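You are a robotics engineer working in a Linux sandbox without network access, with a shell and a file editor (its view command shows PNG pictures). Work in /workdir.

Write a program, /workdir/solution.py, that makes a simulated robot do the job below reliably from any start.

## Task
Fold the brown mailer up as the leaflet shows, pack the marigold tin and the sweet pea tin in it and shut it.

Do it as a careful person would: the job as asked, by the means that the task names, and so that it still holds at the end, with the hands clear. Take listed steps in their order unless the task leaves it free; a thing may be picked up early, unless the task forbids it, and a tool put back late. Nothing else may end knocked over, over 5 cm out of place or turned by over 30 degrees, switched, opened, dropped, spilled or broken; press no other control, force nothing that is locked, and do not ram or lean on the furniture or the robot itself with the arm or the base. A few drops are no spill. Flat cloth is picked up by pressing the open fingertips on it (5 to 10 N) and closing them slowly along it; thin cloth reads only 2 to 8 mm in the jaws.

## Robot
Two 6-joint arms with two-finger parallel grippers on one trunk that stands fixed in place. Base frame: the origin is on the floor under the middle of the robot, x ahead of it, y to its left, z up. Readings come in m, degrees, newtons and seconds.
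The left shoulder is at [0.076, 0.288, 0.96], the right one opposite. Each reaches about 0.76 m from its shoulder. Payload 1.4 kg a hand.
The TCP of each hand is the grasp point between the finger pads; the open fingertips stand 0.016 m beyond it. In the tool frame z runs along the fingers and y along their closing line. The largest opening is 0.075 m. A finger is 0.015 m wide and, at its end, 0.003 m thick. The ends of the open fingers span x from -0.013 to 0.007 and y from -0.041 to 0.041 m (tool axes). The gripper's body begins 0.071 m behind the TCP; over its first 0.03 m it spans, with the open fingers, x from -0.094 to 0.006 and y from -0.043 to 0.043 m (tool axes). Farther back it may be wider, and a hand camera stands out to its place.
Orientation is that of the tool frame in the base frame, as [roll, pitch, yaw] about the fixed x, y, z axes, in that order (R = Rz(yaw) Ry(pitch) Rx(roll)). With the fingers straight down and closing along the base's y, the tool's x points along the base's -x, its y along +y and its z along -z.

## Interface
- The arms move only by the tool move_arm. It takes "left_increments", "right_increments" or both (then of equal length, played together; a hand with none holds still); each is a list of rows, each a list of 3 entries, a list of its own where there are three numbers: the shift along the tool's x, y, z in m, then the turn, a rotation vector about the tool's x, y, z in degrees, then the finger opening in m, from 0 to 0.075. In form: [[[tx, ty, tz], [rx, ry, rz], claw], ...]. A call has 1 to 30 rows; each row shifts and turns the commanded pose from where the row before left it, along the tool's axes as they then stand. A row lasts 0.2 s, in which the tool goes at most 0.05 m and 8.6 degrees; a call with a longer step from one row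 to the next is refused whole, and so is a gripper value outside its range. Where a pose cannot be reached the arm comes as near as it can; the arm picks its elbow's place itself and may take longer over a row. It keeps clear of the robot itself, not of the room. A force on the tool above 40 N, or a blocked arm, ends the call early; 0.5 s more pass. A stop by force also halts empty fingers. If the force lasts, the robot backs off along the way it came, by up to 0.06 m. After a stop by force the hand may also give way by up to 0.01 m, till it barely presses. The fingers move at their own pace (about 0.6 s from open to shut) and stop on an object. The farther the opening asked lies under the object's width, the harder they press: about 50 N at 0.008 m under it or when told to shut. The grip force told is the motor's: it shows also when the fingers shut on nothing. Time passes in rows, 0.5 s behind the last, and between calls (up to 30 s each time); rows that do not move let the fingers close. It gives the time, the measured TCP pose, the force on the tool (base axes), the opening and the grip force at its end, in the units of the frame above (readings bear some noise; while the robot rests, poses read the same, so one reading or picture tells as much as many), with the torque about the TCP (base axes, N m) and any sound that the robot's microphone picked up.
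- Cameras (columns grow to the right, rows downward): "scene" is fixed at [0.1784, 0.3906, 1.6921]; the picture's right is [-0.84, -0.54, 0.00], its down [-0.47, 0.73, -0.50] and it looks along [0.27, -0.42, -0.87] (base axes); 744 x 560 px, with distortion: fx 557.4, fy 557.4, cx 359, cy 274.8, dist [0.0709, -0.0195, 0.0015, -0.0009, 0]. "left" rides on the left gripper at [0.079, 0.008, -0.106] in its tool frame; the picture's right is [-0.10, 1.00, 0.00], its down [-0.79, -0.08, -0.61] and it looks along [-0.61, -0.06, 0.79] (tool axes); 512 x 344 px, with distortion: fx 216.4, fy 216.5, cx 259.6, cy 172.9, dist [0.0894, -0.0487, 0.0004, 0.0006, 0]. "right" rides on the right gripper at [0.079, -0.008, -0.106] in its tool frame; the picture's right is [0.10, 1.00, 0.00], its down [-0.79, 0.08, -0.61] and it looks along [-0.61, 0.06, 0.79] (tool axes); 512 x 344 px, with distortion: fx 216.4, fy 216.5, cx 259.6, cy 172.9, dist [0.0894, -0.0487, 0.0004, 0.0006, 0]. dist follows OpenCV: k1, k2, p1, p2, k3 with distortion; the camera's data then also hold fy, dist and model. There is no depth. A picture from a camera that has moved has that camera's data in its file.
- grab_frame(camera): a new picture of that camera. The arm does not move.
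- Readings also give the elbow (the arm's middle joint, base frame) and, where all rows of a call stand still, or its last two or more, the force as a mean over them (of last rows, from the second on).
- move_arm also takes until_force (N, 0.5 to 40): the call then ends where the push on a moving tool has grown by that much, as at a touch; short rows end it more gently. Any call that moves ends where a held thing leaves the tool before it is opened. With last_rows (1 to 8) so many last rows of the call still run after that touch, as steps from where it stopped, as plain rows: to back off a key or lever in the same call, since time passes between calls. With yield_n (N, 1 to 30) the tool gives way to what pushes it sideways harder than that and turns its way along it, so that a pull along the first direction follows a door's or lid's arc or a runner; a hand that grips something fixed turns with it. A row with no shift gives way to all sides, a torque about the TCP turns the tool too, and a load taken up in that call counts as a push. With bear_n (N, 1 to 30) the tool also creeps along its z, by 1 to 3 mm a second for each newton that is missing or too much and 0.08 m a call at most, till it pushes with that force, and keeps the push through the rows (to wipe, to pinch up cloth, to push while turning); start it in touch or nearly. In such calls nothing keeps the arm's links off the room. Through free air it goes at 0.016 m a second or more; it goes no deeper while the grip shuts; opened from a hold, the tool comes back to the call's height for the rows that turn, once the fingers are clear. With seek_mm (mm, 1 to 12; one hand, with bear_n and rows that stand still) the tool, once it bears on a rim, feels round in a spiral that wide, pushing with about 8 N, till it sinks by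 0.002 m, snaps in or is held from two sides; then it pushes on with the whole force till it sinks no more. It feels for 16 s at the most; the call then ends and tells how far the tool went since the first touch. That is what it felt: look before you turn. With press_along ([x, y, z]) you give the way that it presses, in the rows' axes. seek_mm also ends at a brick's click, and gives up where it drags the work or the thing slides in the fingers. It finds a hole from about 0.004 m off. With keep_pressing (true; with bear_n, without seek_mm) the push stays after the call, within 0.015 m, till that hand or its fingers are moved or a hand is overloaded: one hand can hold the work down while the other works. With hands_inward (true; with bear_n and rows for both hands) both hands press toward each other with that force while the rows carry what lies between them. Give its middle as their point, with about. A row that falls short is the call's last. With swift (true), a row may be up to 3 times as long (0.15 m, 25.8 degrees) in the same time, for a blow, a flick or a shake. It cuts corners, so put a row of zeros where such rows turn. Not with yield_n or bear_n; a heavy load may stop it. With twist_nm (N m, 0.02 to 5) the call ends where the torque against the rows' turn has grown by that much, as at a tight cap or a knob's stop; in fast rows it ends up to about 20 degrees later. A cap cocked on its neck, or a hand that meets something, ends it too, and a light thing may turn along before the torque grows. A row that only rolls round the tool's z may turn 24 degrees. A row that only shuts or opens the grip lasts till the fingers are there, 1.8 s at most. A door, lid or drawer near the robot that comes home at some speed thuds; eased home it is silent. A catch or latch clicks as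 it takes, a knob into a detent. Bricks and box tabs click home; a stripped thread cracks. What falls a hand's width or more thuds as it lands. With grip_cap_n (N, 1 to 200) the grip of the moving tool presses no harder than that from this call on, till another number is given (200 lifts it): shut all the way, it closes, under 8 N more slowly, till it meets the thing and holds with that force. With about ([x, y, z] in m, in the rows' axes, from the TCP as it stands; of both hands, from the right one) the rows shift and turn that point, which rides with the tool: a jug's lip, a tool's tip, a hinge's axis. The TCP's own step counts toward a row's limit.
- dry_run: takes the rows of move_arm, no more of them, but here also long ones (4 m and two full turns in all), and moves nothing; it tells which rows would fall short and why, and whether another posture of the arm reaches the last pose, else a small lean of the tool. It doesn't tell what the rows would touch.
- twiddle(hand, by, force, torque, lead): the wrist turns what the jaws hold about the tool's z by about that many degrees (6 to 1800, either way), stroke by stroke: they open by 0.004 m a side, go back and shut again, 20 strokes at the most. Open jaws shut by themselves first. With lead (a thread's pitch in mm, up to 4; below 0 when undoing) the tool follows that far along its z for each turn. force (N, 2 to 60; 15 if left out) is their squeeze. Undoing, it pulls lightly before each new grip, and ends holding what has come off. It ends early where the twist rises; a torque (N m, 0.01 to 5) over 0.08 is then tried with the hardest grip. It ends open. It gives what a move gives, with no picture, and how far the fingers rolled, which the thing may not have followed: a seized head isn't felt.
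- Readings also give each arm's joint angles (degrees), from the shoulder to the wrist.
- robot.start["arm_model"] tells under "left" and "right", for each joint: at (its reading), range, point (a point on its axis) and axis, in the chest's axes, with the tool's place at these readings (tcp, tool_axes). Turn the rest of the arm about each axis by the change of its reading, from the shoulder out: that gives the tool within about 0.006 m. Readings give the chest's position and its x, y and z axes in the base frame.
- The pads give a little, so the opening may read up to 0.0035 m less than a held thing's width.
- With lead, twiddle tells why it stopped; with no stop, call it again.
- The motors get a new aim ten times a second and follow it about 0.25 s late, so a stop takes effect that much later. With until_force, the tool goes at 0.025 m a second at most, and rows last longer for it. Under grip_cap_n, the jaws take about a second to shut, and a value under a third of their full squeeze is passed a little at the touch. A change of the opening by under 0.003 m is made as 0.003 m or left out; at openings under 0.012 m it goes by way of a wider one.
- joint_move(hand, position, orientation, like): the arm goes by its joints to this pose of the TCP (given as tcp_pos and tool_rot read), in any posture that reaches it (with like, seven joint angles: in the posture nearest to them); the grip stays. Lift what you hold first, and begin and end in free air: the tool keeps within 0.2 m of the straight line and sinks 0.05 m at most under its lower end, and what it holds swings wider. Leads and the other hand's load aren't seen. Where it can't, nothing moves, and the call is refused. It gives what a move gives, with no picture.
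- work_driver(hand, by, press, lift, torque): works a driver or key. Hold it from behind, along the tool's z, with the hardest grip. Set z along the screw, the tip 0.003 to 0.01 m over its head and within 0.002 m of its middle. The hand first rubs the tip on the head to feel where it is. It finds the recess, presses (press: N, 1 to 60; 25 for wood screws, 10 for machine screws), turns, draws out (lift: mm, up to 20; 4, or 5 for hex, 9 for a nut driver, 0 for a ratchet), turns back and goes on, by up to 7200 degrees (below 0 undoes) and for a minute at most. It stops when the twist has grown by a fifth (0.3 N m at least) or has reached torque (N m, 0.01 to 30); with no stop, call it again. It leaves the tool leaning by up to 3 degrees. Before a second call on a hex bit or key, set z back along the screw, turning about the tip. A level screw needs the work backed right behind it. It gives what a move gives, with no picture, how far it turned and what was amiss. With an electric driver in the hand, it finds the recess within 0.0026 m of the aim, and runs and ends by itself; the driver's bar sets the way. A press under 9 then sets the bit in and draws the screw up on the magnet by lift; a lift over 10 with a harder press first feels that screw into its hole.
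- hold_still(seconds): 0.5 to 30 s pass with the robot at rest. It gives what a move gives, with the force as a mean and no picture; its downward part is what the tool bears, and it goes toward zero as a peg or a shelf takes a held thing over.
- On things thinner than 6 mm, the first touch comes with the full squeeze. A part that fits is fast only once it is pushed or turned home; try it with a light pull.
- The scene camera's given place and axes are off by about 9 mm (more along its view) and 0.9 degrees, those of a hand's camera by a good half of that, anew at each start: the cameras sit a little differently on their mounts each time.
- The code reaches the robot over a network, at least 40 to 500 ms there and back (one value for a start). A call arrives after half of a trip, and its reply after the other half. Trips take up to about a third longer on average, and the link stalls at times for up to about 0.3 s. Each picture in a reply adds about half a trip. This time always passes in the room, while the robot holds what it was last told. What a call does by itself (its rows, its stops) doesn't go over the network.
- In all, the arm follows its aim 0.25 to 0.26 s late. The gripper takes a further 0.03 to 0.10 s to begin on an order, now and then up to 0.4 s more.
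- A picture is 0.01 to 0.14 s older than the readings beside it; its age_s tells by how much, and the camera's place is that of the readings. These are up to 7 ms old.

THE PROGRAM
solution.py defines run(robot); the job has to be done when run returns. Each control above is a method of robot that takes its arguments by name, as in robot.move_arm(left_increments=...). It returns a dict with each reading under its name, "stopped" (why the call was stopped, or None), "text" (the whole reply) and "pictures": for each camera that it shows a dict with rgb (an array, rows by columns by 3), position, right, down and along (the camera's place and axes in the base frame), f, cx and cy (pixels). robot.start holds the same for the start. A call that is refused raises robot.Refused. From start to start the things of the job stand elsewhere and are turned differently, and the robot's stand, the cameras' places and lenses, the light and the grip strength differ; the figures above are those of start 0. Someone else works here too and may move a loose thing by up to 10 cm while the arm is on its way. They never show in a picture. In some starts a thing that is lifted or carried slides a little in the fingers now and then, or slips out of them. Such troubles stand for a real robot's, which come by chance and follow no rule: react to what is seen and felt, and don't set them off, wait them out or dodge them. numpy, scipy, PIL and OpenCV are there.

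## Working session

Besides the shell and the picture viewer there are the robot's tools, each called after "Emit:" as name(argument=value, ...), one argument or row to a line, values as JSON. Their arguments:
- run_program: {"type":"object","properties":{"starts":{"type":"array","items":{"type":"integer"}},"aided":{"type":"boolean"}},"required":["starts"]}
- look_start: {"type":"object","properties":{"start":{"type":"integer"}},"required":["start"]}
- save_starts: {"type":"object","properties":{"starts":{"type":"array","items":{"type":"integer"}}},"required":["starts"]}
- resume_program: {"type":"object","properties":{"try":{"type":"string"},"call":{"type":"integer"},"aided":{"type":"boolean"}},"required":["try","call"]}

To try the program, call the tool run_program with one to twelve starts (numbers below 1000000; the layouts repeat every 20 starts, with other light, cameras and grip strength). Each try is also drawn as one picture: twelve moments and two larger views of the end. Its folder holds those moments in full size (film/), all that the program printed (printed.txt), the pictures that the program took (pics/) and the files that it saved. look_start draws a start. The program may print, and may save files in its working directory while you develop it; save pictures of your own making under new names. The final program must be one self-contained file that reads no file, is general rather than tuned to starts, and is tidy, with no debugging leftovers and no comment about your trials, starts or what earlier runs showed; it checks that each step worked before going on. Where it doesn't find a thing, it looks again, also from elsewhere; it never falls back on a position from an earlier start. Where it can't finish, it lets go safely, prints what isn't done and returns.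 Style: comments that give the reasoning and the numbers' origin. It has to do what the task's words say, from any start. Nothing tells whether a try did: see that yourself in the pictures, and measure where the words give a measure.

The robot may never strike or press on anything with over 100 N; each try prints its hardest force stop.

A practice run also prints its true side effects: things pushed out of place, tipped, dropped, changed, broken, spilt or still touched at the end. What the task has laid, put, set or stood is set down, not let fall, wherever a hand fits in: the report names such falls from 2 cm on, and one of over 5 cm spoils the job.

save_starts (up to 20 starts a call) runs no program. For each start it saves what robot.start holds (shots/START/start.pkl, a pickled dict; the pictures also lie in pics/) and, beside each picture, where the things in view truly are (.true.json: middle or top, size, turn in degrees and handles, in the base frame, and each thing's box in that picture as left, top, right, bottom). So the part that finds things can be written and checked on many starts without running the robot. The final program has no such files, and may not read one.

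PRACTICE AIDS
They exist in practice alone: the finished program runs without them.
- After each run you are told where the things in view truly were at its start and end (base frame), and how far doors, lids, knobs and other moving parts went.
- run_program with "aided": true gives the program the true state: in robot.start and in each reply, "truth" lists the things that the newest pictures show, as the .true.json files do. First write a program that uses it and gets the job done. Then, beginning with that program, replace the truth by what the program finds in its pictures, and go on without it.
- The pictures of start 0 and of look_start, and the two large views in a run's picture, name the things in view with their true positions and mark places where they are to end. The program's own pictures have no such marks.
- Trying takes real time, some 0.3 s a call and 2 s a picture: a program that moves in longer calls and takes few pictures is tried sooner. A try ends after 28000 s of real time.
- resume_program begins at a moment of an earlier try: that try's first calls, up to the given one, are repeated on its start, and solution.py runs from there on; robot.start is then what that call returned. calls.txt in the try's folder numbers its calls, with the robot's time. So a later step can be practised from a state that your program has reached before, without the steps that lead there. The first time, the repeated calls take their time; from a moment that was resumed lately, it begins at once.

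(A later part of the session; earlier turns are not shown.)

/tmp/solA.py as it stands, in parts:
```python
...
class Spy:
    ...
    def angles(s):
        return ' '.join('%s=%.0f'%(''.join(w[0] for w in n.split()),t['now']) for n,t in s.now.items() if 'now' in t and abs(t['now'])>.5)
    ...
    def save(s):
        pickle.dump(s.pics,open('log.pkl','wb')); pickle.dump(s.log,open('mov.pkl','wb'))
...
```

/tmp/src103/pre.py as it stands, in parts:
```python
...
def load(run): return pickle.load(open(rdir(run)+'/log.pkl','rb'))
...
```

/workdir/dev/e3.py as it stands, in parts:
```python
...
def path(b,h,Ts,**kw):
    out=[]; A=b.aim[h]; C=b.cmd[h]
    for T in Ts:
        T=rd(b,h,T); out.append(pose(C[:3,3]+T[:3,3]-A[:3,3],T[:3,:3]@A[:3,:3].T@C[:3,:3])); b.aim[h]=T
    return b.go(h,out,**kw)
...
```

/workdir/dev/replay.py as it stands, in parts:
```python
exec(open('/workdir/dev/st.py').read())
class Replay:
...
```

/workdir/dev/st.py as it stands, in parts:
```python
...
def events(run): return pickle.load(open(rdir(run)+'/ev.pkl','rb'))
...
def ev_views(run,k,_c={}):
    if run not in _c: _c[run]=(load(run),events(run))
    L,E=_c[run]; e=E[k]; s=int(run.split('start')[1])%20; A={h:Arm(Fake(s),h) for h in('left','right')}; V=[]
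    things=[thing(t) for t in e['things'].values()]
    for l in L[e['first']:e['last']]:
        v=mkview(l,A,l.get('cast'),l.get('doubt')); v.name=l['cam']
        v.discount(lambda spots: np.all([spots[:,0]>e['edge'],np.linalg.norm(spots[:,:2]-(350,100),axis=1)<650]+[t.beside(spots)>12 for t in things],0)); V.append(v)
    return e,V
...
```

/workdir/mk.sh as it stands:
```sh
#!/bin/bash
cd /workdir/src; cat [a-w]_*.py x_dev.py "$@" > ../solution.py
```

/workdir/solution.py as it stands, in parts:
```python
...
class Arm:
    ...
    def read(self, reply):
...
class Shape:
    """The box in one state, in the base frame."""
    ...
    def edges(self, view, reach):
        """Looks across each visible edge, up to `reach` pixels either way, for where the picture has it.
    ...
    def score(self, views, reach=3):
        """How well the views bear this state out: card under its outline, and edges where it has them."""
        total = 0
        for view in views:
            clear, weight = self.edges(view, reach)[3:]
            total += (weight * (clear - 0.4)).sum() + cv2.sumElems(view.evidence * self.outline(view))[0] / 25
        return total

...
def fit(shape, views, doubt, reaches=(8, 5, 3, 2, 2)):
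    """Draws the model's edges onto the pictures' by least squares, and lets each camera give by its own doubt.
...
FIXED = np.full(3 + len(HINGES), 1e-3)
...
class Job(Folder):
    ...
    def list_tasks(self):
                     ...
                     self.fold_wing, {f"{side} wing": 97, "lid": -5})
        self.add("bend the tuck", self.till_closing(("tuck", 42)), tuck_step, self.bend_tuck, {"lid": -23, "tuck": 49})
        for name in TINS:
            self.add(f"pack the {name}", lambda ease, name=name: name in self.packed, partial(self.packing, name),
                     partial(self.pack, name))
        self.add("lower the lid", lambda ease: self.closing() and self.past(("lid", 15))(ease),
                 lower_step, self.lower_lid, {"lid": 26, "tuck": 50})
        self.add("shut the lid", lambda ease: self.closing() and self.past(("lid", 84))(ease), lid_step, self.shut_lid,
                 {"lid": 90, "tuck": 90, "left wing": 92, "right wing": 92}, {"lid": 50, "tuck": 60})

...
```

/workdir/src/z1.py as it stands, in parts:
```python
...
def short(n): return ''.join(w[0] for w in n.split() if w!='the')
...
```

```bash
cd /workdir; cmp solution.py runs/105_start160/solution.py && echo same; grep -c . runs/105_*/printed.txt | tr '\n' ' '; python3 - <<'E'
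from PIL import Image,ImageDraw
W=Image.new('RGB',(4*532,3*400))
for i,s in enumerate(range(160,172)):
    im=Image.open(f'runs/105_start{s}/film.png').crop((54,600,586,1000)); ImageDraw.Draw(im).text((5,380),str(s),fill='red'); W.paste(im,(532*(i%4),400*(i//4)))
W.save('/tmp/a.png')
E
ls runs/105_start171/pics | grep png | tail -8; ls runs/105_start171/pics | grep -c png
```

```text
same
runs/105_start160/printed.txt:0 runs/105_start161/printed.txt:0 runs/105_start162/printed.txt:0 runs/105_start163/printed.txt:0 runs/105_start164/printed.txt:0 runs/105_start165/printed.txt:2 runs/105_start166/printed.txt:1 runs/105_start167/printed.txt:0 runs/105_start168/printed.txt:0 runs/105_start169/printed.txt:0 runs/105_start170/printed.txt:0 runs/105_start171/printed.txt:1 968_scene.png
971_right.png
972_scene.png
974_left.png
977_right.png
979_scene.png
982_right.png
986_left.png
215
```

View /tmp/a.png

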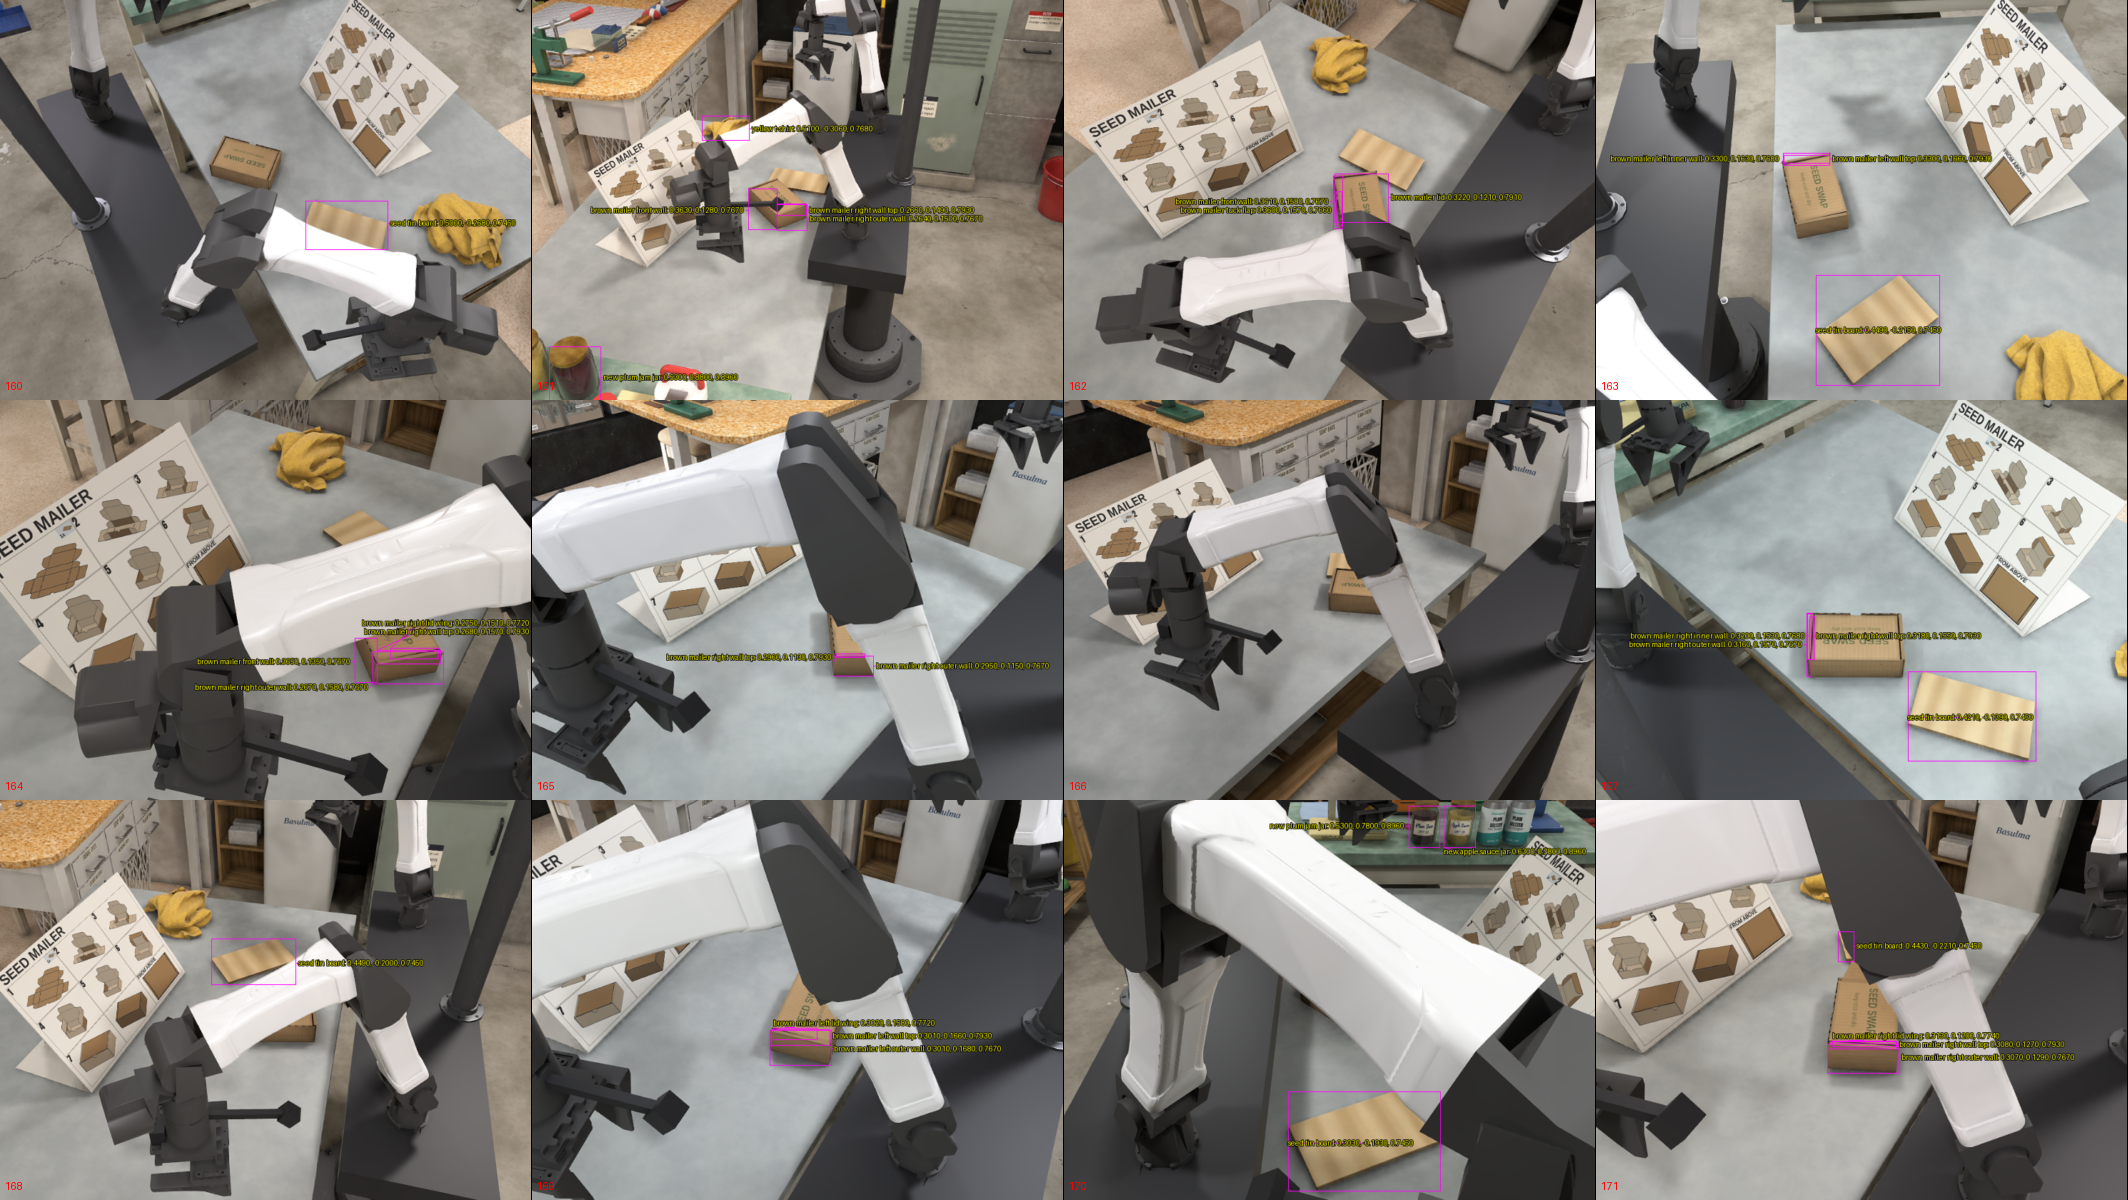

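```bash
cd /workdir; python3 - <<'E'
from PIL import Image,ImageDraw
import glob,os,numpy as np,cv2
W=Image.new('RGB',(6*356,4*240)); P=Image.new('RGB',(4*440,3*296))
for i,s in enumerate(range(160,172)):
    fs=sorted((f for f in glob.glob(f'runs/105_start{s}/pics/*.png') if 'scene' not in f),key=lambda f:int(os.path.basename(f).split('_')[0]))
    for j,h in enumerate(('left','right')):
        f=[f for f in fs if h in f][-1]; im=Image.open(f).convert('RGB').resize((356,240)); ImageDraw.Draw(im).text((5,5),f'{s} {os.path.basename(f)}',fill='red'); k=2*i+j; W.paste(im,(356*(k%6),240*(k//6)))
W.save('/tmp/a.png')
E
tail -75 runs/105_start171/calls.txt | awk '{printf "%s:%s ",$1,substr($4,1,1)}'; ls runs/105_start171/pics | grep png | sort -n | tail -24 | tr '\n' ' '
```

```text
892:m 893:m 894:m 895:h 896:m 897:m 898:g 899:m 900:m 901:m 902:m 903:g 904:m 905:m 906:g 907:m 908:g 909:m 910:m 911:g 912:m 913:m 914:m 915:m 916:m 917:g 918:m 919:m 920:m 921:g 922:m 923:m 924:g 925:m 926:m 927:g 928:g 929:m 930:g 931:m 932:m 933:g 934:m 935:g 936:m 937:m 938:g 939:m 940:m 941:m 942:g 943:m 944:m 945:m 946:m 947:m 948:m 949:m 950:m 951:m 952:m 953:m 954:m 955:m 956:m 957:m 958:m 959:g 960:m 961:m 962:m 963:m 964:g 965:m 966:g 911_left.png 914_right.png 916_scene.png 919_right.png 921_right.png 934_right.png 942_right.png 947_right.png 950_left.png 952_scene.png 955_left.png 961_left.png 965_right.png 968_scene.png 971_right.png 972_scene.png 974_left.png 977_right.png 979_scene.png 982_right.png 986_left.png 1003_right.png 1008_left.png 1010_scene.png 
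```

View /tmp/a.png

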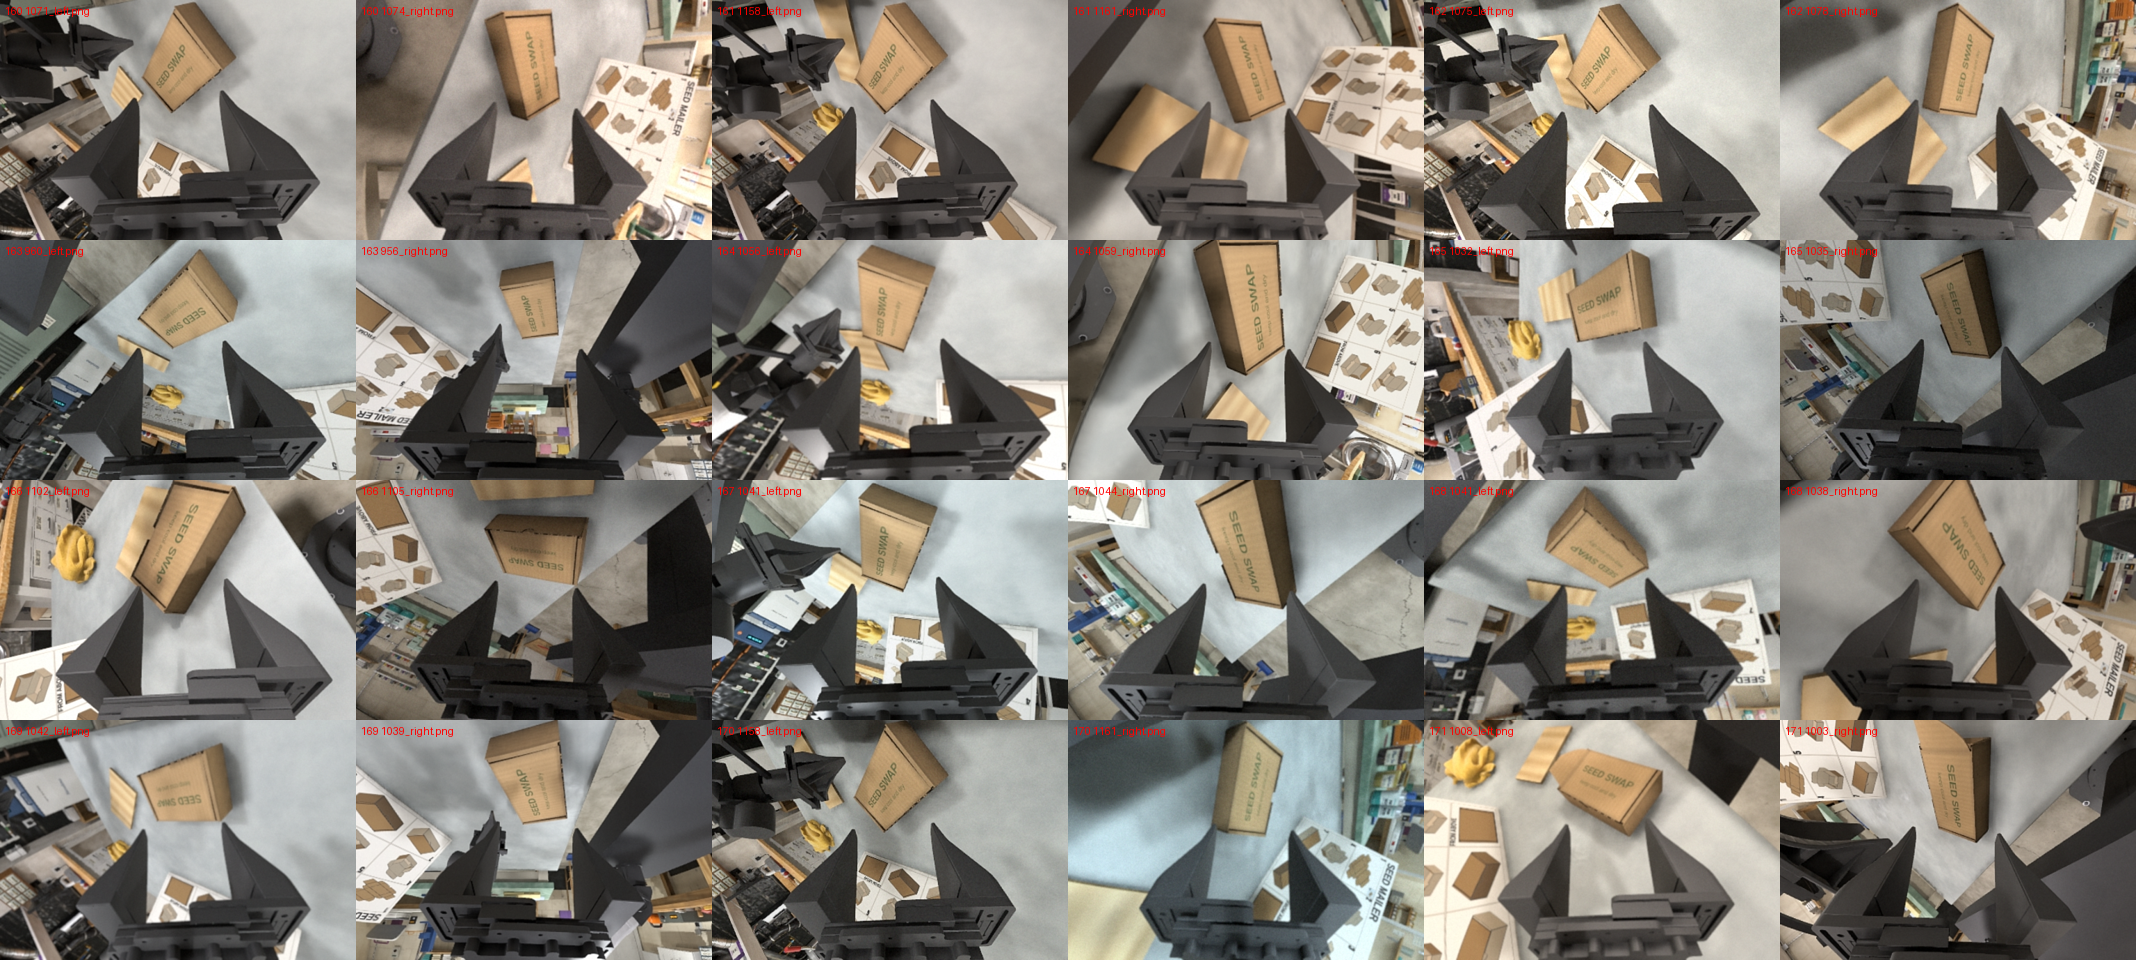

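```bash
cd /workdir; python3 - <<'E'
from PIL import Image,ImageDraw
import glob,os
fs=sorted(glob.glob('runs/105_start171/pics/*.png'),key=lambda f:int(os.path.basename(f).split('_')[0]))
fs=[f for f in fs if 'scene' not in f][-48:]
W=Image.new('RGB',(8*270,6*181))
for k,f in enumerate(fs):
    im=Image.open(f).convert('RGB').resize((270,181)); ImageDraw.Draw(im).text((5,5),os.path.basename(f)[:-4],fill='red'); W.paste(im,(270*(k%8),181*(k//8)))
W.save('/tmp/a.png')
E
cat src/e_state.py; sed -n 30,110p src/l_watch.py
```

```text
# ---- Telling how the box lies and is folded ----

# Searches for the box's x, y and yaw: how far each goes either way, and in what steps.
NEARBY, ANYWHERE = ((132, 132, 42), (12, 12, 6)), ((260, 400, 180), (20, 20, 12))
FINE = ((24, 24, 8), (4, 4, 2)), ((4, 4, 2), (1, 1, 1))
STRAY = 0.15    # what it costs a fold, in well seen edge samples, to be a degree off the expected
FIXED = np.full(3 + len(HINGES), 1e-3)


def swung(shape, views, name, changes):
    """Tries one fold at other angles; the outer panels swing along, or keep their heading."""
    children = [child for child in shape.angles
                if PANELS[child][0] == name and np.array_equal(PANELS[child][2], PANELS[name][2])]
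    tried = [(change, {name: shape.angles[name] + change, **{child: shape.angles[child] - change for child in kept}})
             for change in changes for kept in ([[], children] if children and change else [[]])]
    shapes = [(change, Shape(shape.box, {**shape.angles, **folds})) for change, folds in tried]
    return max(shapes, key=lambda pair: pair[1].score(views) - STRAY * abs(pair[0]))[1]


def located(shape, views, coarse=None):
    """The shape, shifted to where the views bear it out best. A coarse search only asks for card's colour all over it,
    which other things offer too; so from each of its best few places, the score is climbed to its top."""
    score = cache(lambda *place: Shape(placed(*place), shape.angles).score(views))
    evidence, place = attrgetter("evidence"), placement(shape.box)
    places = [place, narrow_down(views, evidence, (thinned(card_points(shape.angles, RIMS), 20), 1), place, *FINE)[0]]
    if coarse:
        rated = rate_places(views, evidence, thinned(card_points(shape.angles), 28), places[0], *coarse)
        for place in best_few(*rated, 6):
            for step in (12, 12, 12, 12, 6, 6, 6, 3, 3):
                place = max(place + step * SPHERE * vec(1, 1, 0.5), key=lambda place: score(*place))
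            places.append(place)
    return Shape(placed(*max(places, key=lambda place: score(*place))), shape.angles)


def estimate(expected, views, worked, locked, coarse):
    """The state near the expected one that the views bear out best: its merit, its shape, and the views set right.

    A fit that looks far for its edges finds folds that have moved, but may also drag them to false edges. So one that
    only sets the cameras right competes with it, and the winner's folds are tried elsewhere: far off if `worked`.
    """
    def fitted(shape, views, doubt, reaches):
        shape, _, views = fit(shape, views, doubt, reaches)
        strayed = sum(abs(shape.angles[name] - angle) for name, angle in expected.angles.items())
        return shape.score(views) - STRAY * strayed, shape, views

    shape = located(expected, views, coarse)
    free = [name for name in HINGES if name in shape.angles and name not in locked]
    doubt = [8, 8, 3] + [1e-3 if name not in free else 10 if name in worked and "top" not in name else 4
                         for name in HINGES]
    still = fitted(shape, views, np.r_[doubt[:3], FIXED[3:]], (10, 7, 5, 3))
    fits = fitted(*still[1:], doubt, (3, 2, 2)), fitted(shape, views, doubt, (10, 7, 5, 3, 2, 2))
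    best = max(fits, key=itemgetter(0))
    for names, changes in ((worked, range(-48, 49, 8)), (free, range(-12, 13, 4)), (free, (-6, -3, 0, 3, 6))):
        shape = best[1]
        for name in free:
            if name in names and "top" not in name:     # the top is too narrow to tell its fold from the next
                shape = swung(shape, best[2], name, changes)
        best = max(best, fitted(shape, best[2], doubt, (5, 3, 2, 2)), key=itemgetter(0))
    return best


def agreement(shape, views):
    """The share of the edges that the views have where this state puts them, and how many could be judged."""
    clear, weight = np.hstack([shape.edges(view, 2)[3:] for view in views])
    return clear @ weight / (weight.sum() + 1), weight.sum()
        if len(casts) < 5:      # one view may show too little bare table, so the middle one of five tells the cast
            casts.append(View(*shot).cast)
        view = View(*shot, sorted(casts)[(len(casts) - 1) // 2])
        view.name = camera
        view.discount(self.bare)
        return view

    def bare(self, spots):
        """Which spots at the table's height are sure to be bare table: near its middle, and clear of all things."""
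        on_table = (spots[:, 0] > self.edge) & (np.linalg.norm(spots[:, :2] - (350, 100), axis=1) < 650)
        return np.all([on_table] + [thing.beside(spots) > 12 for thing in self.things.values()], 0)

    def look_at(self, target, arms=None, distances=(300, 370, 450), liking=lambda arm, poses: 0, room=35):
        """Takes a picture from the best of the poses in reach: near, liked, and not far from where the arm is."""
        choices = []
        for arm in arms or self.arms.values():
            poses = sightings(arm, target, distances)
            slack = arm.slack(poses)
            usable = (slack > 2) & ((poses @ arm.mount)[:, 0, 3] > 150)       # further back, the beam is in the picture
            poses, slack = poses[usable], slack[usable]
            far = np.linalg.norm((poses @ arm.mount)[:, :3, 3] - target, axis=1)
            way = abs(arm.chain.rough(poses)[0] - arm.aim) @ vec(1, 1, 1, 0.5, 0.5, 0.2)
            merits = np.minimum(slack, 8) - far / 20 - way / 40 + liking(arm, poses)
            choices += [(merit, arm, T) for merit, T in zip(merits, poses)]
        rooms, stops = {arm: self.room_for(arm, 75) for arm in self.arms.values()}, 0
        for _, arm, T in sorted(choices, key=lambda choice: -choice[0]):
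            if stops < 3 and rooms[arm](T) > room and apply(T, HAND_CORNERS)[:, 2].min() > TABLE + 50:
                try:
                    self.travel(arm, T, 75)
                    return arm, self.look(arm.hand)
                except Trouble as trouble:
                    stops += not isinstance(trouble, NoWay)
        raise Trouble("no hand can get a view")

    def look_round(self, shape, points, views):
        """One more view of these points of the box: from where they are least hidden, and well off the views so far."""
        target = (points.min(0) + points.max(0)) / 2

        def liking(arm, poses):
            eyes, which = np.unique(np.round((poses @ arm.mount)[:, :3, 3]), axis=0, return_inverse=True)
            shown = np.array([1 - (shape.hits(eye, points) < -1.2).any(0).mean() for eye in eyes])
            near = cdist(eyes - target, [view.camera[:3, 3] - target for view in views] + [Z], "cosine").min(1)
            return (25 * shown + np.minimum(np.degrees(np.arccos(1 - near)), 55) / 3)[which]

        return self.look_at(target, None, (260, 320, 400), liking)[1]

    def inspect(self):
        """Finds out how the box lies and is folded: as it was, or as one of the guesses has it, or in between."""
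        self.angles = {**{name: 0 for guess in self.guesses for name in guess}, **self.angles}
        changes = {name: abs(angle - self.angles[name]) for guess in self.guesses[:1] for name, angle in guess.items()}
        worked = {name for name, change in changes.items() if change > 14 or change == max(changes.values())}
        states = [Shape(self.box, {**self.angles, **guess, **self.locked}) for guess in [*self.guesses, {}]]
        shown = [k for k, name in enumerate(NAMES) if name in worked or not worked]
        points, views = states[0].points[np.isin(EDGE_PANEL[states[0].used], shown)], []
        for coarse in (None, NEARBY, ANYWHERE):
            for _ in range(2):
                views.append(self.look_round(states[0], points[::len(points) // 40 + 1], views))
                self.park(self.arms[views[-1].name])
            views.append(self.look("scene"))
            box = max([self.box, *self.trail], key=lambda box: Shape(box, states[0].angles).score(views))
            estimates = [estimate(Shape(box, state.angles), views, worked, self.locked, coarse) for state in states]
            _, shape, fitted = max(estimates, key=itemgetter(0))
            if agreement(shape, fitted)[0] > 0.55:
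                self.box, self.angles, self.guesses, self.trail = shape.box, {**shape.angles, **self.locked}, [], []
                return
            worked, views = set(self.angles), views[-3:]
        raise Trouble("the pictures do not show how the box stands")

    def aim_at_box(self, grip):
        """A hand is some mm from where it is read, so its own camera tells best where the box is for it."""
        doubt = [5, 5, 2] + [2 if name in self.angles and name not in self.locked else 1e-3 for name in HINGES]
        expected, view = Shape(self.box, self.angles), self.look(grip.arm.hand)
        shape, _, (fitted,) = fit(expected, [view], doubt, (16, 12, 8, 5, 3, 2, 2))
        share, count = agreement(shape, [fitted])
        if share > 0.42:
            spot = apply(shape.box, grip.stroke.keys[2].frame[:3, 3])
            self.box, grip.seen = shape.box, pose(apply(view.camera @ inverse(fitted.camera), spot) - spot) @ shape.box
        elif count > 40:        # the hands will have to keep clear of it wherever it may be now
            self.trail, self.box = [self.box], located(expected, [view, self.look("scene")], NEARBY).box
            raise Trouble("the box is not where it was")
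```

View /tmp/a.png

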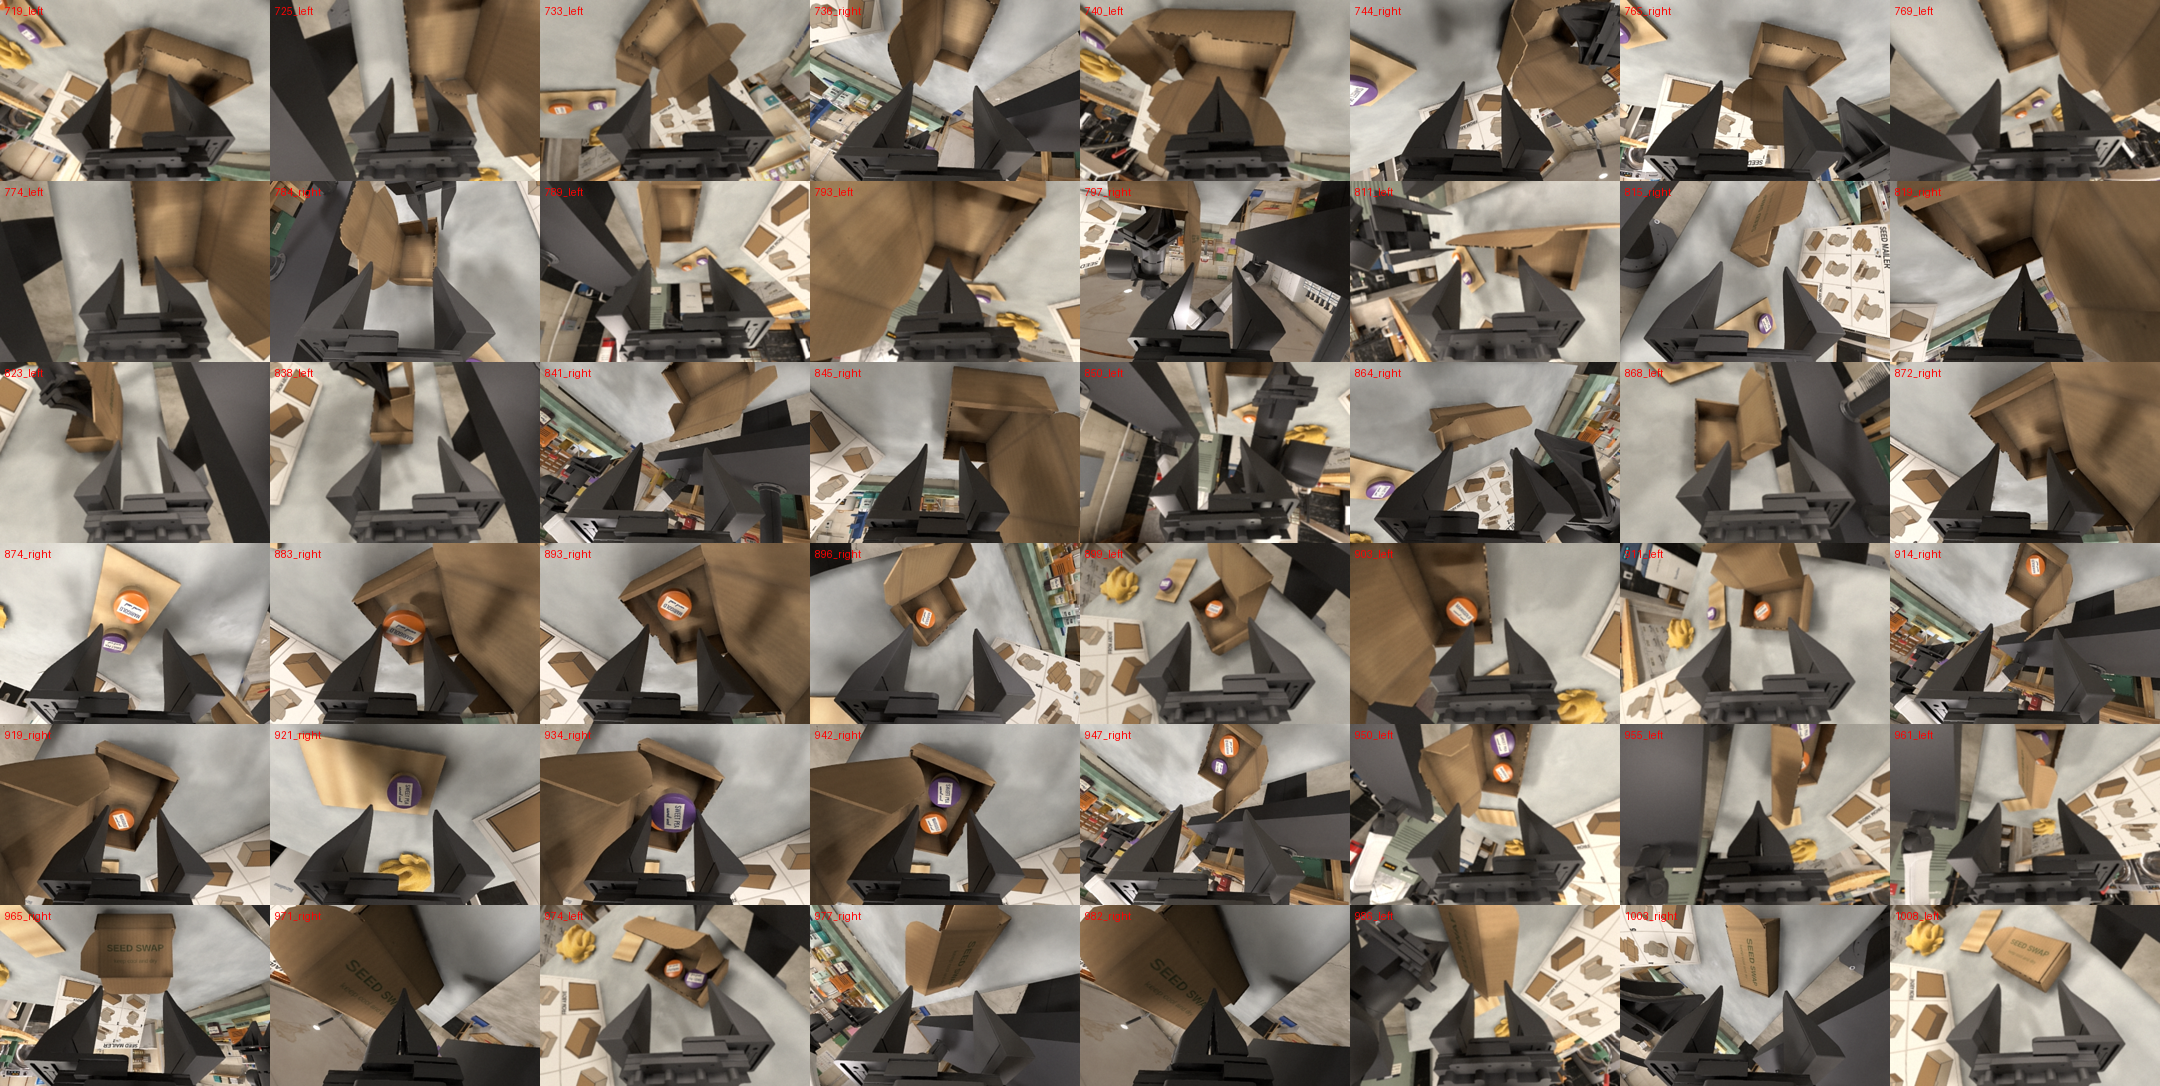

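```bash
cd /workdir; cp solution.py /tmp/final105.py; cp -r src /tmp/src105; sed -n 22,30p src/l_watch.py; grep -n "def score" -A22 src/d_fit.py; grep -n "^def fit" -A14 src/d_fit.py | cut -c1-150; grep -n "def ev_views" -A8 dev/st.py | cut -c1-260; grep -n "def overlay" -A3 dev/st.py | cut -c1-200; cut -c1-420 runs/105_start171/pics/811_left.json | tr -d ' \n' | cut -c1-420; ls runs/105_start171/pics | grep scene.png | sort -n | tail -12 | tr '\n' ' '
```

```text
    def look(self, camera):
        picture, arm = self.robot.grab_frame(camera=camera)["pictures"][camera], self.arms.get(camera)
        if arm:     # the picture comes with a fresher reading of the arm's pose
            arm.q = arm.chain.solve(camera_pose(picture) @ inverse(arm.given_mount), arm.q)[0]
        parts = [BEAM_POINTS] + [part for each in self.arms.values() for part in each.parts(each is not arm)]
        shot = picture, arm.pose() @ arm.mount if arm else self.scene, self.doubts[camera], parts
        casts = self.casts[camera]
        if len(casts) < 5:      # one view may show too little bare table, so the middle one of five tells the cast
117:    def score(self, views, reach=3):
118-        """How well the views bear this state out: card under its outline, and edges where it has them."""
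119-        total = 0
120-        for view in views:
121-            clear, weight = self.edges(view, reach)[3:]
122-            total += (weight * (clear - 0.4)).sum() + cv2.sumElems(view.evidence * self.outline(view))[0] / 25
123-        return total
124-
125-    def rates(self, seen, slope):
126-        """Pixels across each edge per unit of the box's x, y and yaw and of each fold angle."""
127-        points = self.points[seen]
128-        pivots = np.array([self.box[:3, 3]] +
129-                          [apply(T, (*PANELS[name][1], CARD / 2)) for name, T in zip(HINGES, self.poses[1:])])
130-        axes = np.array([Z] + [T[:3, :3] @ PANELS[name][2] for name, T in zip(HINGES, self.poses[1:])])
131-        turns = np.radians((np.cross(axes, points[:, None] - pivots) * slope[:, None]).sum(2))
132-        return np.c_[slope[:, :2], turns[:, 0], turns[:, 1:] * MOVED_BY[self.used][seen]]
133-
134-
135-def fit(shape, views, doubt, reaches=(8, 5, 3, 2, 2)):
136-    """Draws the model's edges onto the pictures' by least squares, and lets each camera give by its own doubt.
137-
138-    `doubt` says how far x, y, yaw and each fold angle may be off. Returns the new shape, the covariance of all
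139-    that was fitted, and the views with their cameras set right.
135:def fit(shape, views, doubt, reaches=(8, 5, 3, 2, 2)):
136-    """Draws the model's edges onto the pictures' by least squares, and lets each camera give by its own doubt.
137-
138-    `doubt` says how far x, y, yaw and each fold angle may be off. Returns the new shape, the covariance of all
139-    that was fitted, and the views with their cameras set right.
140-    """
141-    views, count = [copy(view) for view in views], len(doubt)
142-    cameras, place = [view.camera for view in views], placement(shape.box)
143-    first = np.array([shape.angles.get(name, 0) for name in HINGES])
144-    prior = np.concatenate([doubt] + [view.doubt for view in views]) ** -2.0
145-    change = np.zeros(len(prior))
146-    for reach in reaches:
147-        normal, pull = np.diag(prior), -prior * change
148-        for k, view in enumerate(views):
149-            seen, slope, miss, clear, weight = shape.edges(view, reach)
9:def ev_views(run,k,_c={}):
10-    if run not in _c: _c[run]=(load(run),events(run))
11-    L,E=_c[run]; e=E[k]; s=int(run.split('start')[1])%20; A={h:Arm(Fake(s),h) for h in('left','right')}; V=[]
12-    things=[thing(t) for t in e['things'].values()]
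13-    for l in L[e['first']:e['last']]:
14-        v=mkview(l,A,l.get('cast'),l.get('doubt')); v.name=l['cam']
15-        v.discount(lambda spots: np.all([spots[:,0]>e['edge'],np.linalg.norm(spots[:,:2]-(350,100),axis=1)<650]+[t.beside(spots)>12 for t in things],0)); V.append(v)
16-    return e,V
17-def save(im,p='/tmp/a.png'): cv2.imwrite(p,np.ascontiguousarray(im[...,::-1]))
{"position":[0.3259,0.1566,1.0184],"right":[0.0777,0.7178,-0.692],"down":[0.956,0.1435,0.2562],"along":[0.2832,-0.6814,-0.6749],"f":216.4,"cx":259.6,"cy":172.9,"fy":216.5,"dist":[0.0894,-0.0487,0.0004,0.0006,0],"model":"radial","age_s":0.071}
772_scene.png 791_scene.png 817_scene.png 843_scene.png 870_scene.png 901_scene.png 916_scene.png 952_scene.png 968_scene.png 972_scene.png 979_scene.png 1010_scene.png 
```

```bash
cd /workdir; grep -n "def mkview" -A9 -r dev/*.py | cut -c1-300 | head -14; grep -n "class View" -A16 src/d_cam.py | cut -c1-140; grep -n "def parts" -A9 src/b_arm.py; grep -n "def event" -A9 src/z1.py | cut -c1-300; python3 - <<'E'
from PIL import Image
W=Image.new('RGB',(512*2+457,688))
for j,row in enumerate((('811_left','815_right','817_scene'),('838_left','841_right','843_scene'))):
    for i,n in enumerate(row):
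        im=Image.open(f'/workdir/runs/105_start171/pics/{n}.png').convert('RGB'); W.paste(im if i<2 else im.resize((457,344)),(512*i,344*j))
W.save('/tmp/a.png')
E
```

```text
dev/vis.py:5:def mkview(l,A,cast=None,doubt=None):
dev/vis.py-6-    p=l['pic']
dev/vis.py-7-    for h,a in A.items(): a.q=l['arms'][h]['q']; a.gap=l['arms'][h]['gap']; a.offset=a.chain.solve(l['arms'][h]['T'],a.q)[0]-a.q
dev/vis.py-8-    cam=l.get('camera'); cam=cam if cam is not None else camera_pose(p) if l['cam']=='scene' else l['arms'][l['cam']]['T']@l['arms'][l['cam']]['mount']
dev/vis.py-9-    return View(p,cam,doubt or((8,.8) if l['cam']=='scene' else (1,.25)),[BEAM_POINTS]+[x for h,a in A.items() for x in a.parts(h!=l['cam'])],cast)
dev/vis.py-10-def tstate(l):
dev/vis.py-11-    S=Spy.__new__(Spy); S.truth=l['truth']; S.now={n:l['truth'][n] for n in l['fresh']}
dev/vis.py-12-    return S.box(),{n:l['truth'][t]['now'] for n,t in TN.items() if t in l['truth']}
dev/vis.py-13-def tint(v):
dev/vis.py-14-    im=v.picture['rgb'].astype(float)*.6; im[...,0]+=100*np.maximum(v.evidence,0); im[...,2]+=100*(1-v.known); return im.astype(np.uint8)
34:class View:
35-    """A picture and its camera's pose. Colours are logarithms of ratios, which shadow and exposure leave alone,
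36-    and count from the grey table's (the `cast`). Card is then 0.4 to 0.9 warmer than the table."""
37-
38-    def __init__(self, picture, camera, doubt, robot_parts, cast=None):
39-        self.picture, self.camera, self.doubt = picture, camera, np.repeat(doubt, 3)
40-        smooth = cv2.GaussianBlur(picture["rgb"].astype(np.float32), (0, 0), 0.6)
41-        red, green, blue = np.log(smooth + 8).transpose(2, 0, 1)
42-        self.light = (red + green + blue) / 3
43-        covered = self.cover(robot_parts)
44-        spots = self.pixels(grid(np.arange(230, 520, 6), np.arange(-300, 500, 6), TABLE))
45-        spots = spots[read_at(1 - covered.astype(np.float32), spots) > 0.99]
46-        light, warmth, redness = (read_at(image, spots) for image in (self.light, red - blue, red - green))
47-        if cast is None:
48-            bright = light > np.median(light) - 0.3
49-            grey = bright & (abs(warmth - np.percentile(warmth[bright], 12)) < 0.1)
50-            cast = np.median(warmth[grey]), np.median(redness[grey])
166:    def parts(self, with_camera):
167-        """The arm as convex parts, as they hide things in a picture."""
168-        T, joints, _ = self.chain.links(self.q + self.offset)
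169-        spine = np.vstack([np.linspace(a, b, 8) for a, b in zip(joints[:4], joints[1:5])])
170-        links = [np.vstack([a + 52 * SPHERE, b + 52 * SPHERE]) for a, b in zip(spine, spine[1:])]
171-        return links + [apply(T, part) for part in hand_parts(self.gap)[:None if with_camera else -1]]
172-
173-    def balls_in(self, frame, T):
174-        return apply(inverse(frame), self.chain.balls(frame @ T))
175-
26:    def event(B,kind,f):
27-        e=dict(kind=kind,box=B.box,angles=dict(B.angles),guesses=list(B.guesses),trail=list(B.trail),locked=dict(B.locked),things=deepcopy(B.things),edge=B.edge,first=len(B.robot.pics),n=B.robot.n,task=B.task); B.ev.append(e); bad=None
28-        try: f()
29-        except Trouble as t: bad=t
30-        e.update(last=len(B.robot.pics),got=(B.box,dict(B.angles)),agree=W.agree,true=B.true() if B.K is not None else None); return e,bad
31-    def inspect(B):
32-        if B.mock():
33-            M=B.robot.r; M.box=B.box; M.angles.update(B.guesses[0] if B.guesses else {}); B.clicked|=set(SIDES); B.angles={n:np.float64(a) for n,a in {**M.angles,**B.locked}.items()}; B.guesses=[]; B.trail=[]
34-            return
35-        e,bad=B.event('inspect',lambda:Job.inspect(B)); o=[]
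```

View /tmp/a.png

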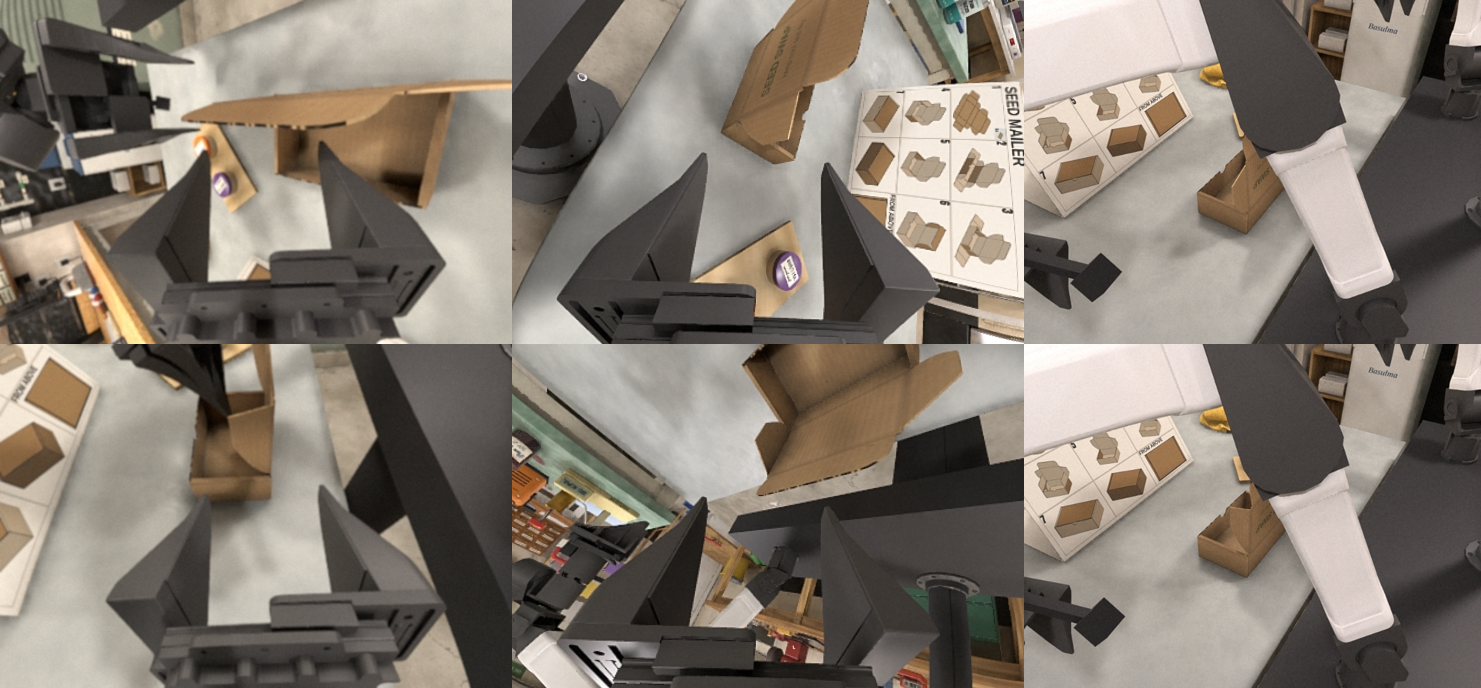

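```bash
cd /workdir; cat dev/st.py | head -3 | cut -c1-200; head -4 dev/vis.py | cut -c1-260; cat > /tmp/q16.py <<'E'
exec(open('/workdir/dev/st.py').read())
import sys
run=sys.argv[1]; out=[]
for k,e in enumerate(events(run)):
    if e['kind']!='inspect' or len(e['locked'])<11: continue
    e,V=ev_views(run,k); S=Shape(*e['got']); S,_,V=fit(S,V[-3:],np.r_[2,2,1,FIXED[3:]],(10,7,5,3,2))
    for w in ('left wing','right wing'):
        a=S.angles[w]; alt=Shape(S.box,{**S.angles,w:10 if a>60 else 97}); sg=1 if a>60 else -1
        def parts(s):
            ed=sum((x[1]*(x[0]-.4)).sum() for x in (s.edges(v,3)[3:] for v in V)); return np.array([ed,s.score(V)-ed])
        out.append((run,k,short(e['task']),w,a,*(sg*(parts(alt)-parts(S)))))
pickle.dump(out,open(f'/tmp/w_{run}.pkl','wb'))
E
./mk.sh z1.py; export OMP_NUM_THREADS=1; time (ls runs | grep -E "^(103|101|098)_" | timeout 400 xargs -P2 -n1 python3 /tmp/q16.py 2>&1 | tail -3); cp /tmp/final105.py solution.py
python3 - <<'E'
import pickle,glob,numpy as np
R=[r for f in glob.glob('/tmp/w_*.pkl') for r in pickle.load(open(f,'rb'))]
for nm,sel in(('folded',lambda r:r[4]>60 and r[2] not in('stl','sl')),('shut',lambda r:r[4]>60 and r[2] in('stl','sl')),('flat',lambda r:r[4]<30)):
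    X=np.array([r[5:] for r in R if sel(r)]); print(nm,len(X),*[np.percentile(x,(0,2,10,50,90,98,100)).round() for x in (X.sum(1),X[:,0],X[:,1])],sep='\n  ')
for r in sorted([r for r in R if r[4]>60],key=lambda r:-r[5]-r[6])[:8]: print(r[:4],np.round(r[4:]))
E
```

```text
exec(open('/workdir/dev/vis.py').read())
def job_at(path,n,s=17):
    S=pickle.load(open((path if path[0]=='/' else rdir(path))+'/states.pkl','rb')); ck=pickle.loads(S[n]); B=Job(Fake(s))
exec(open('/workdir/src/pre.py').read()); import time
TN={'front':'front wall','back':'back wall','lid':'lid','tuck':'tuck flap'}
for s_ in('left','right'): TN.update({s_+' outer':s_+' outer wall',s_+' top':s_+' wall top',s_+' inner':s_+' inner wall',s_+' wing':s_+' lid wing',s_+' front ear':s_+' front ear',s_+' back ear':s_+' back ear'})
short=lambda n:''.join(w[0] for w in n.split())
folded
  388
  [-317. -273. -216. -113.  -58.  -31.   -5.]
  [-110. -101.  -87.  -60.  -39.  -20.   -4.]
  [-243. -195. -143.  -52.  -15.   -3.   -0.]
shut
  76
  [-270. -237. -177. -123.  -70.  -55.  -15.]
  [-112. -103.  -90.  -64.  -38.  -29.  -25.]
  [-174. -142.  -96.  -52.  -30.  -11.   11.]
flat
  204
  [ -1.  18.  39. 100. 203. 251. 297.]
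  [-4. 12. 24. 52. 80. 92. 97.]
  [ -0.   4.   9.  48. 122. 172. 212.]
('101_start148', 114, 'ftrw', 'left wing') [90. -4. -1.]
('098_start129', 92, 'ftrw', 'left wing') [98. -4. -4.]
('103_start138', 104, 'stl', 'right wing') [ 99. -25.  11.]
('098_start134', 110, 'ptspt', 'left wing') [ 98. -14.  -1.]
('103_start145', 95, 'btt', 'left wing') [ 98. -18.  -1.]
('098_start122', 90, 'ftrw', 'left wing') [101. -20.  -3.]
('101_start131', 121, 'ftrw', 'left wing') [ 93. -15. -10.]
('098_start137', 91, 'ftrw', 'left wing') [104. -26.  -0.]
real	0m50.107s
user	1m25.991s
sys	0m7.064s
```

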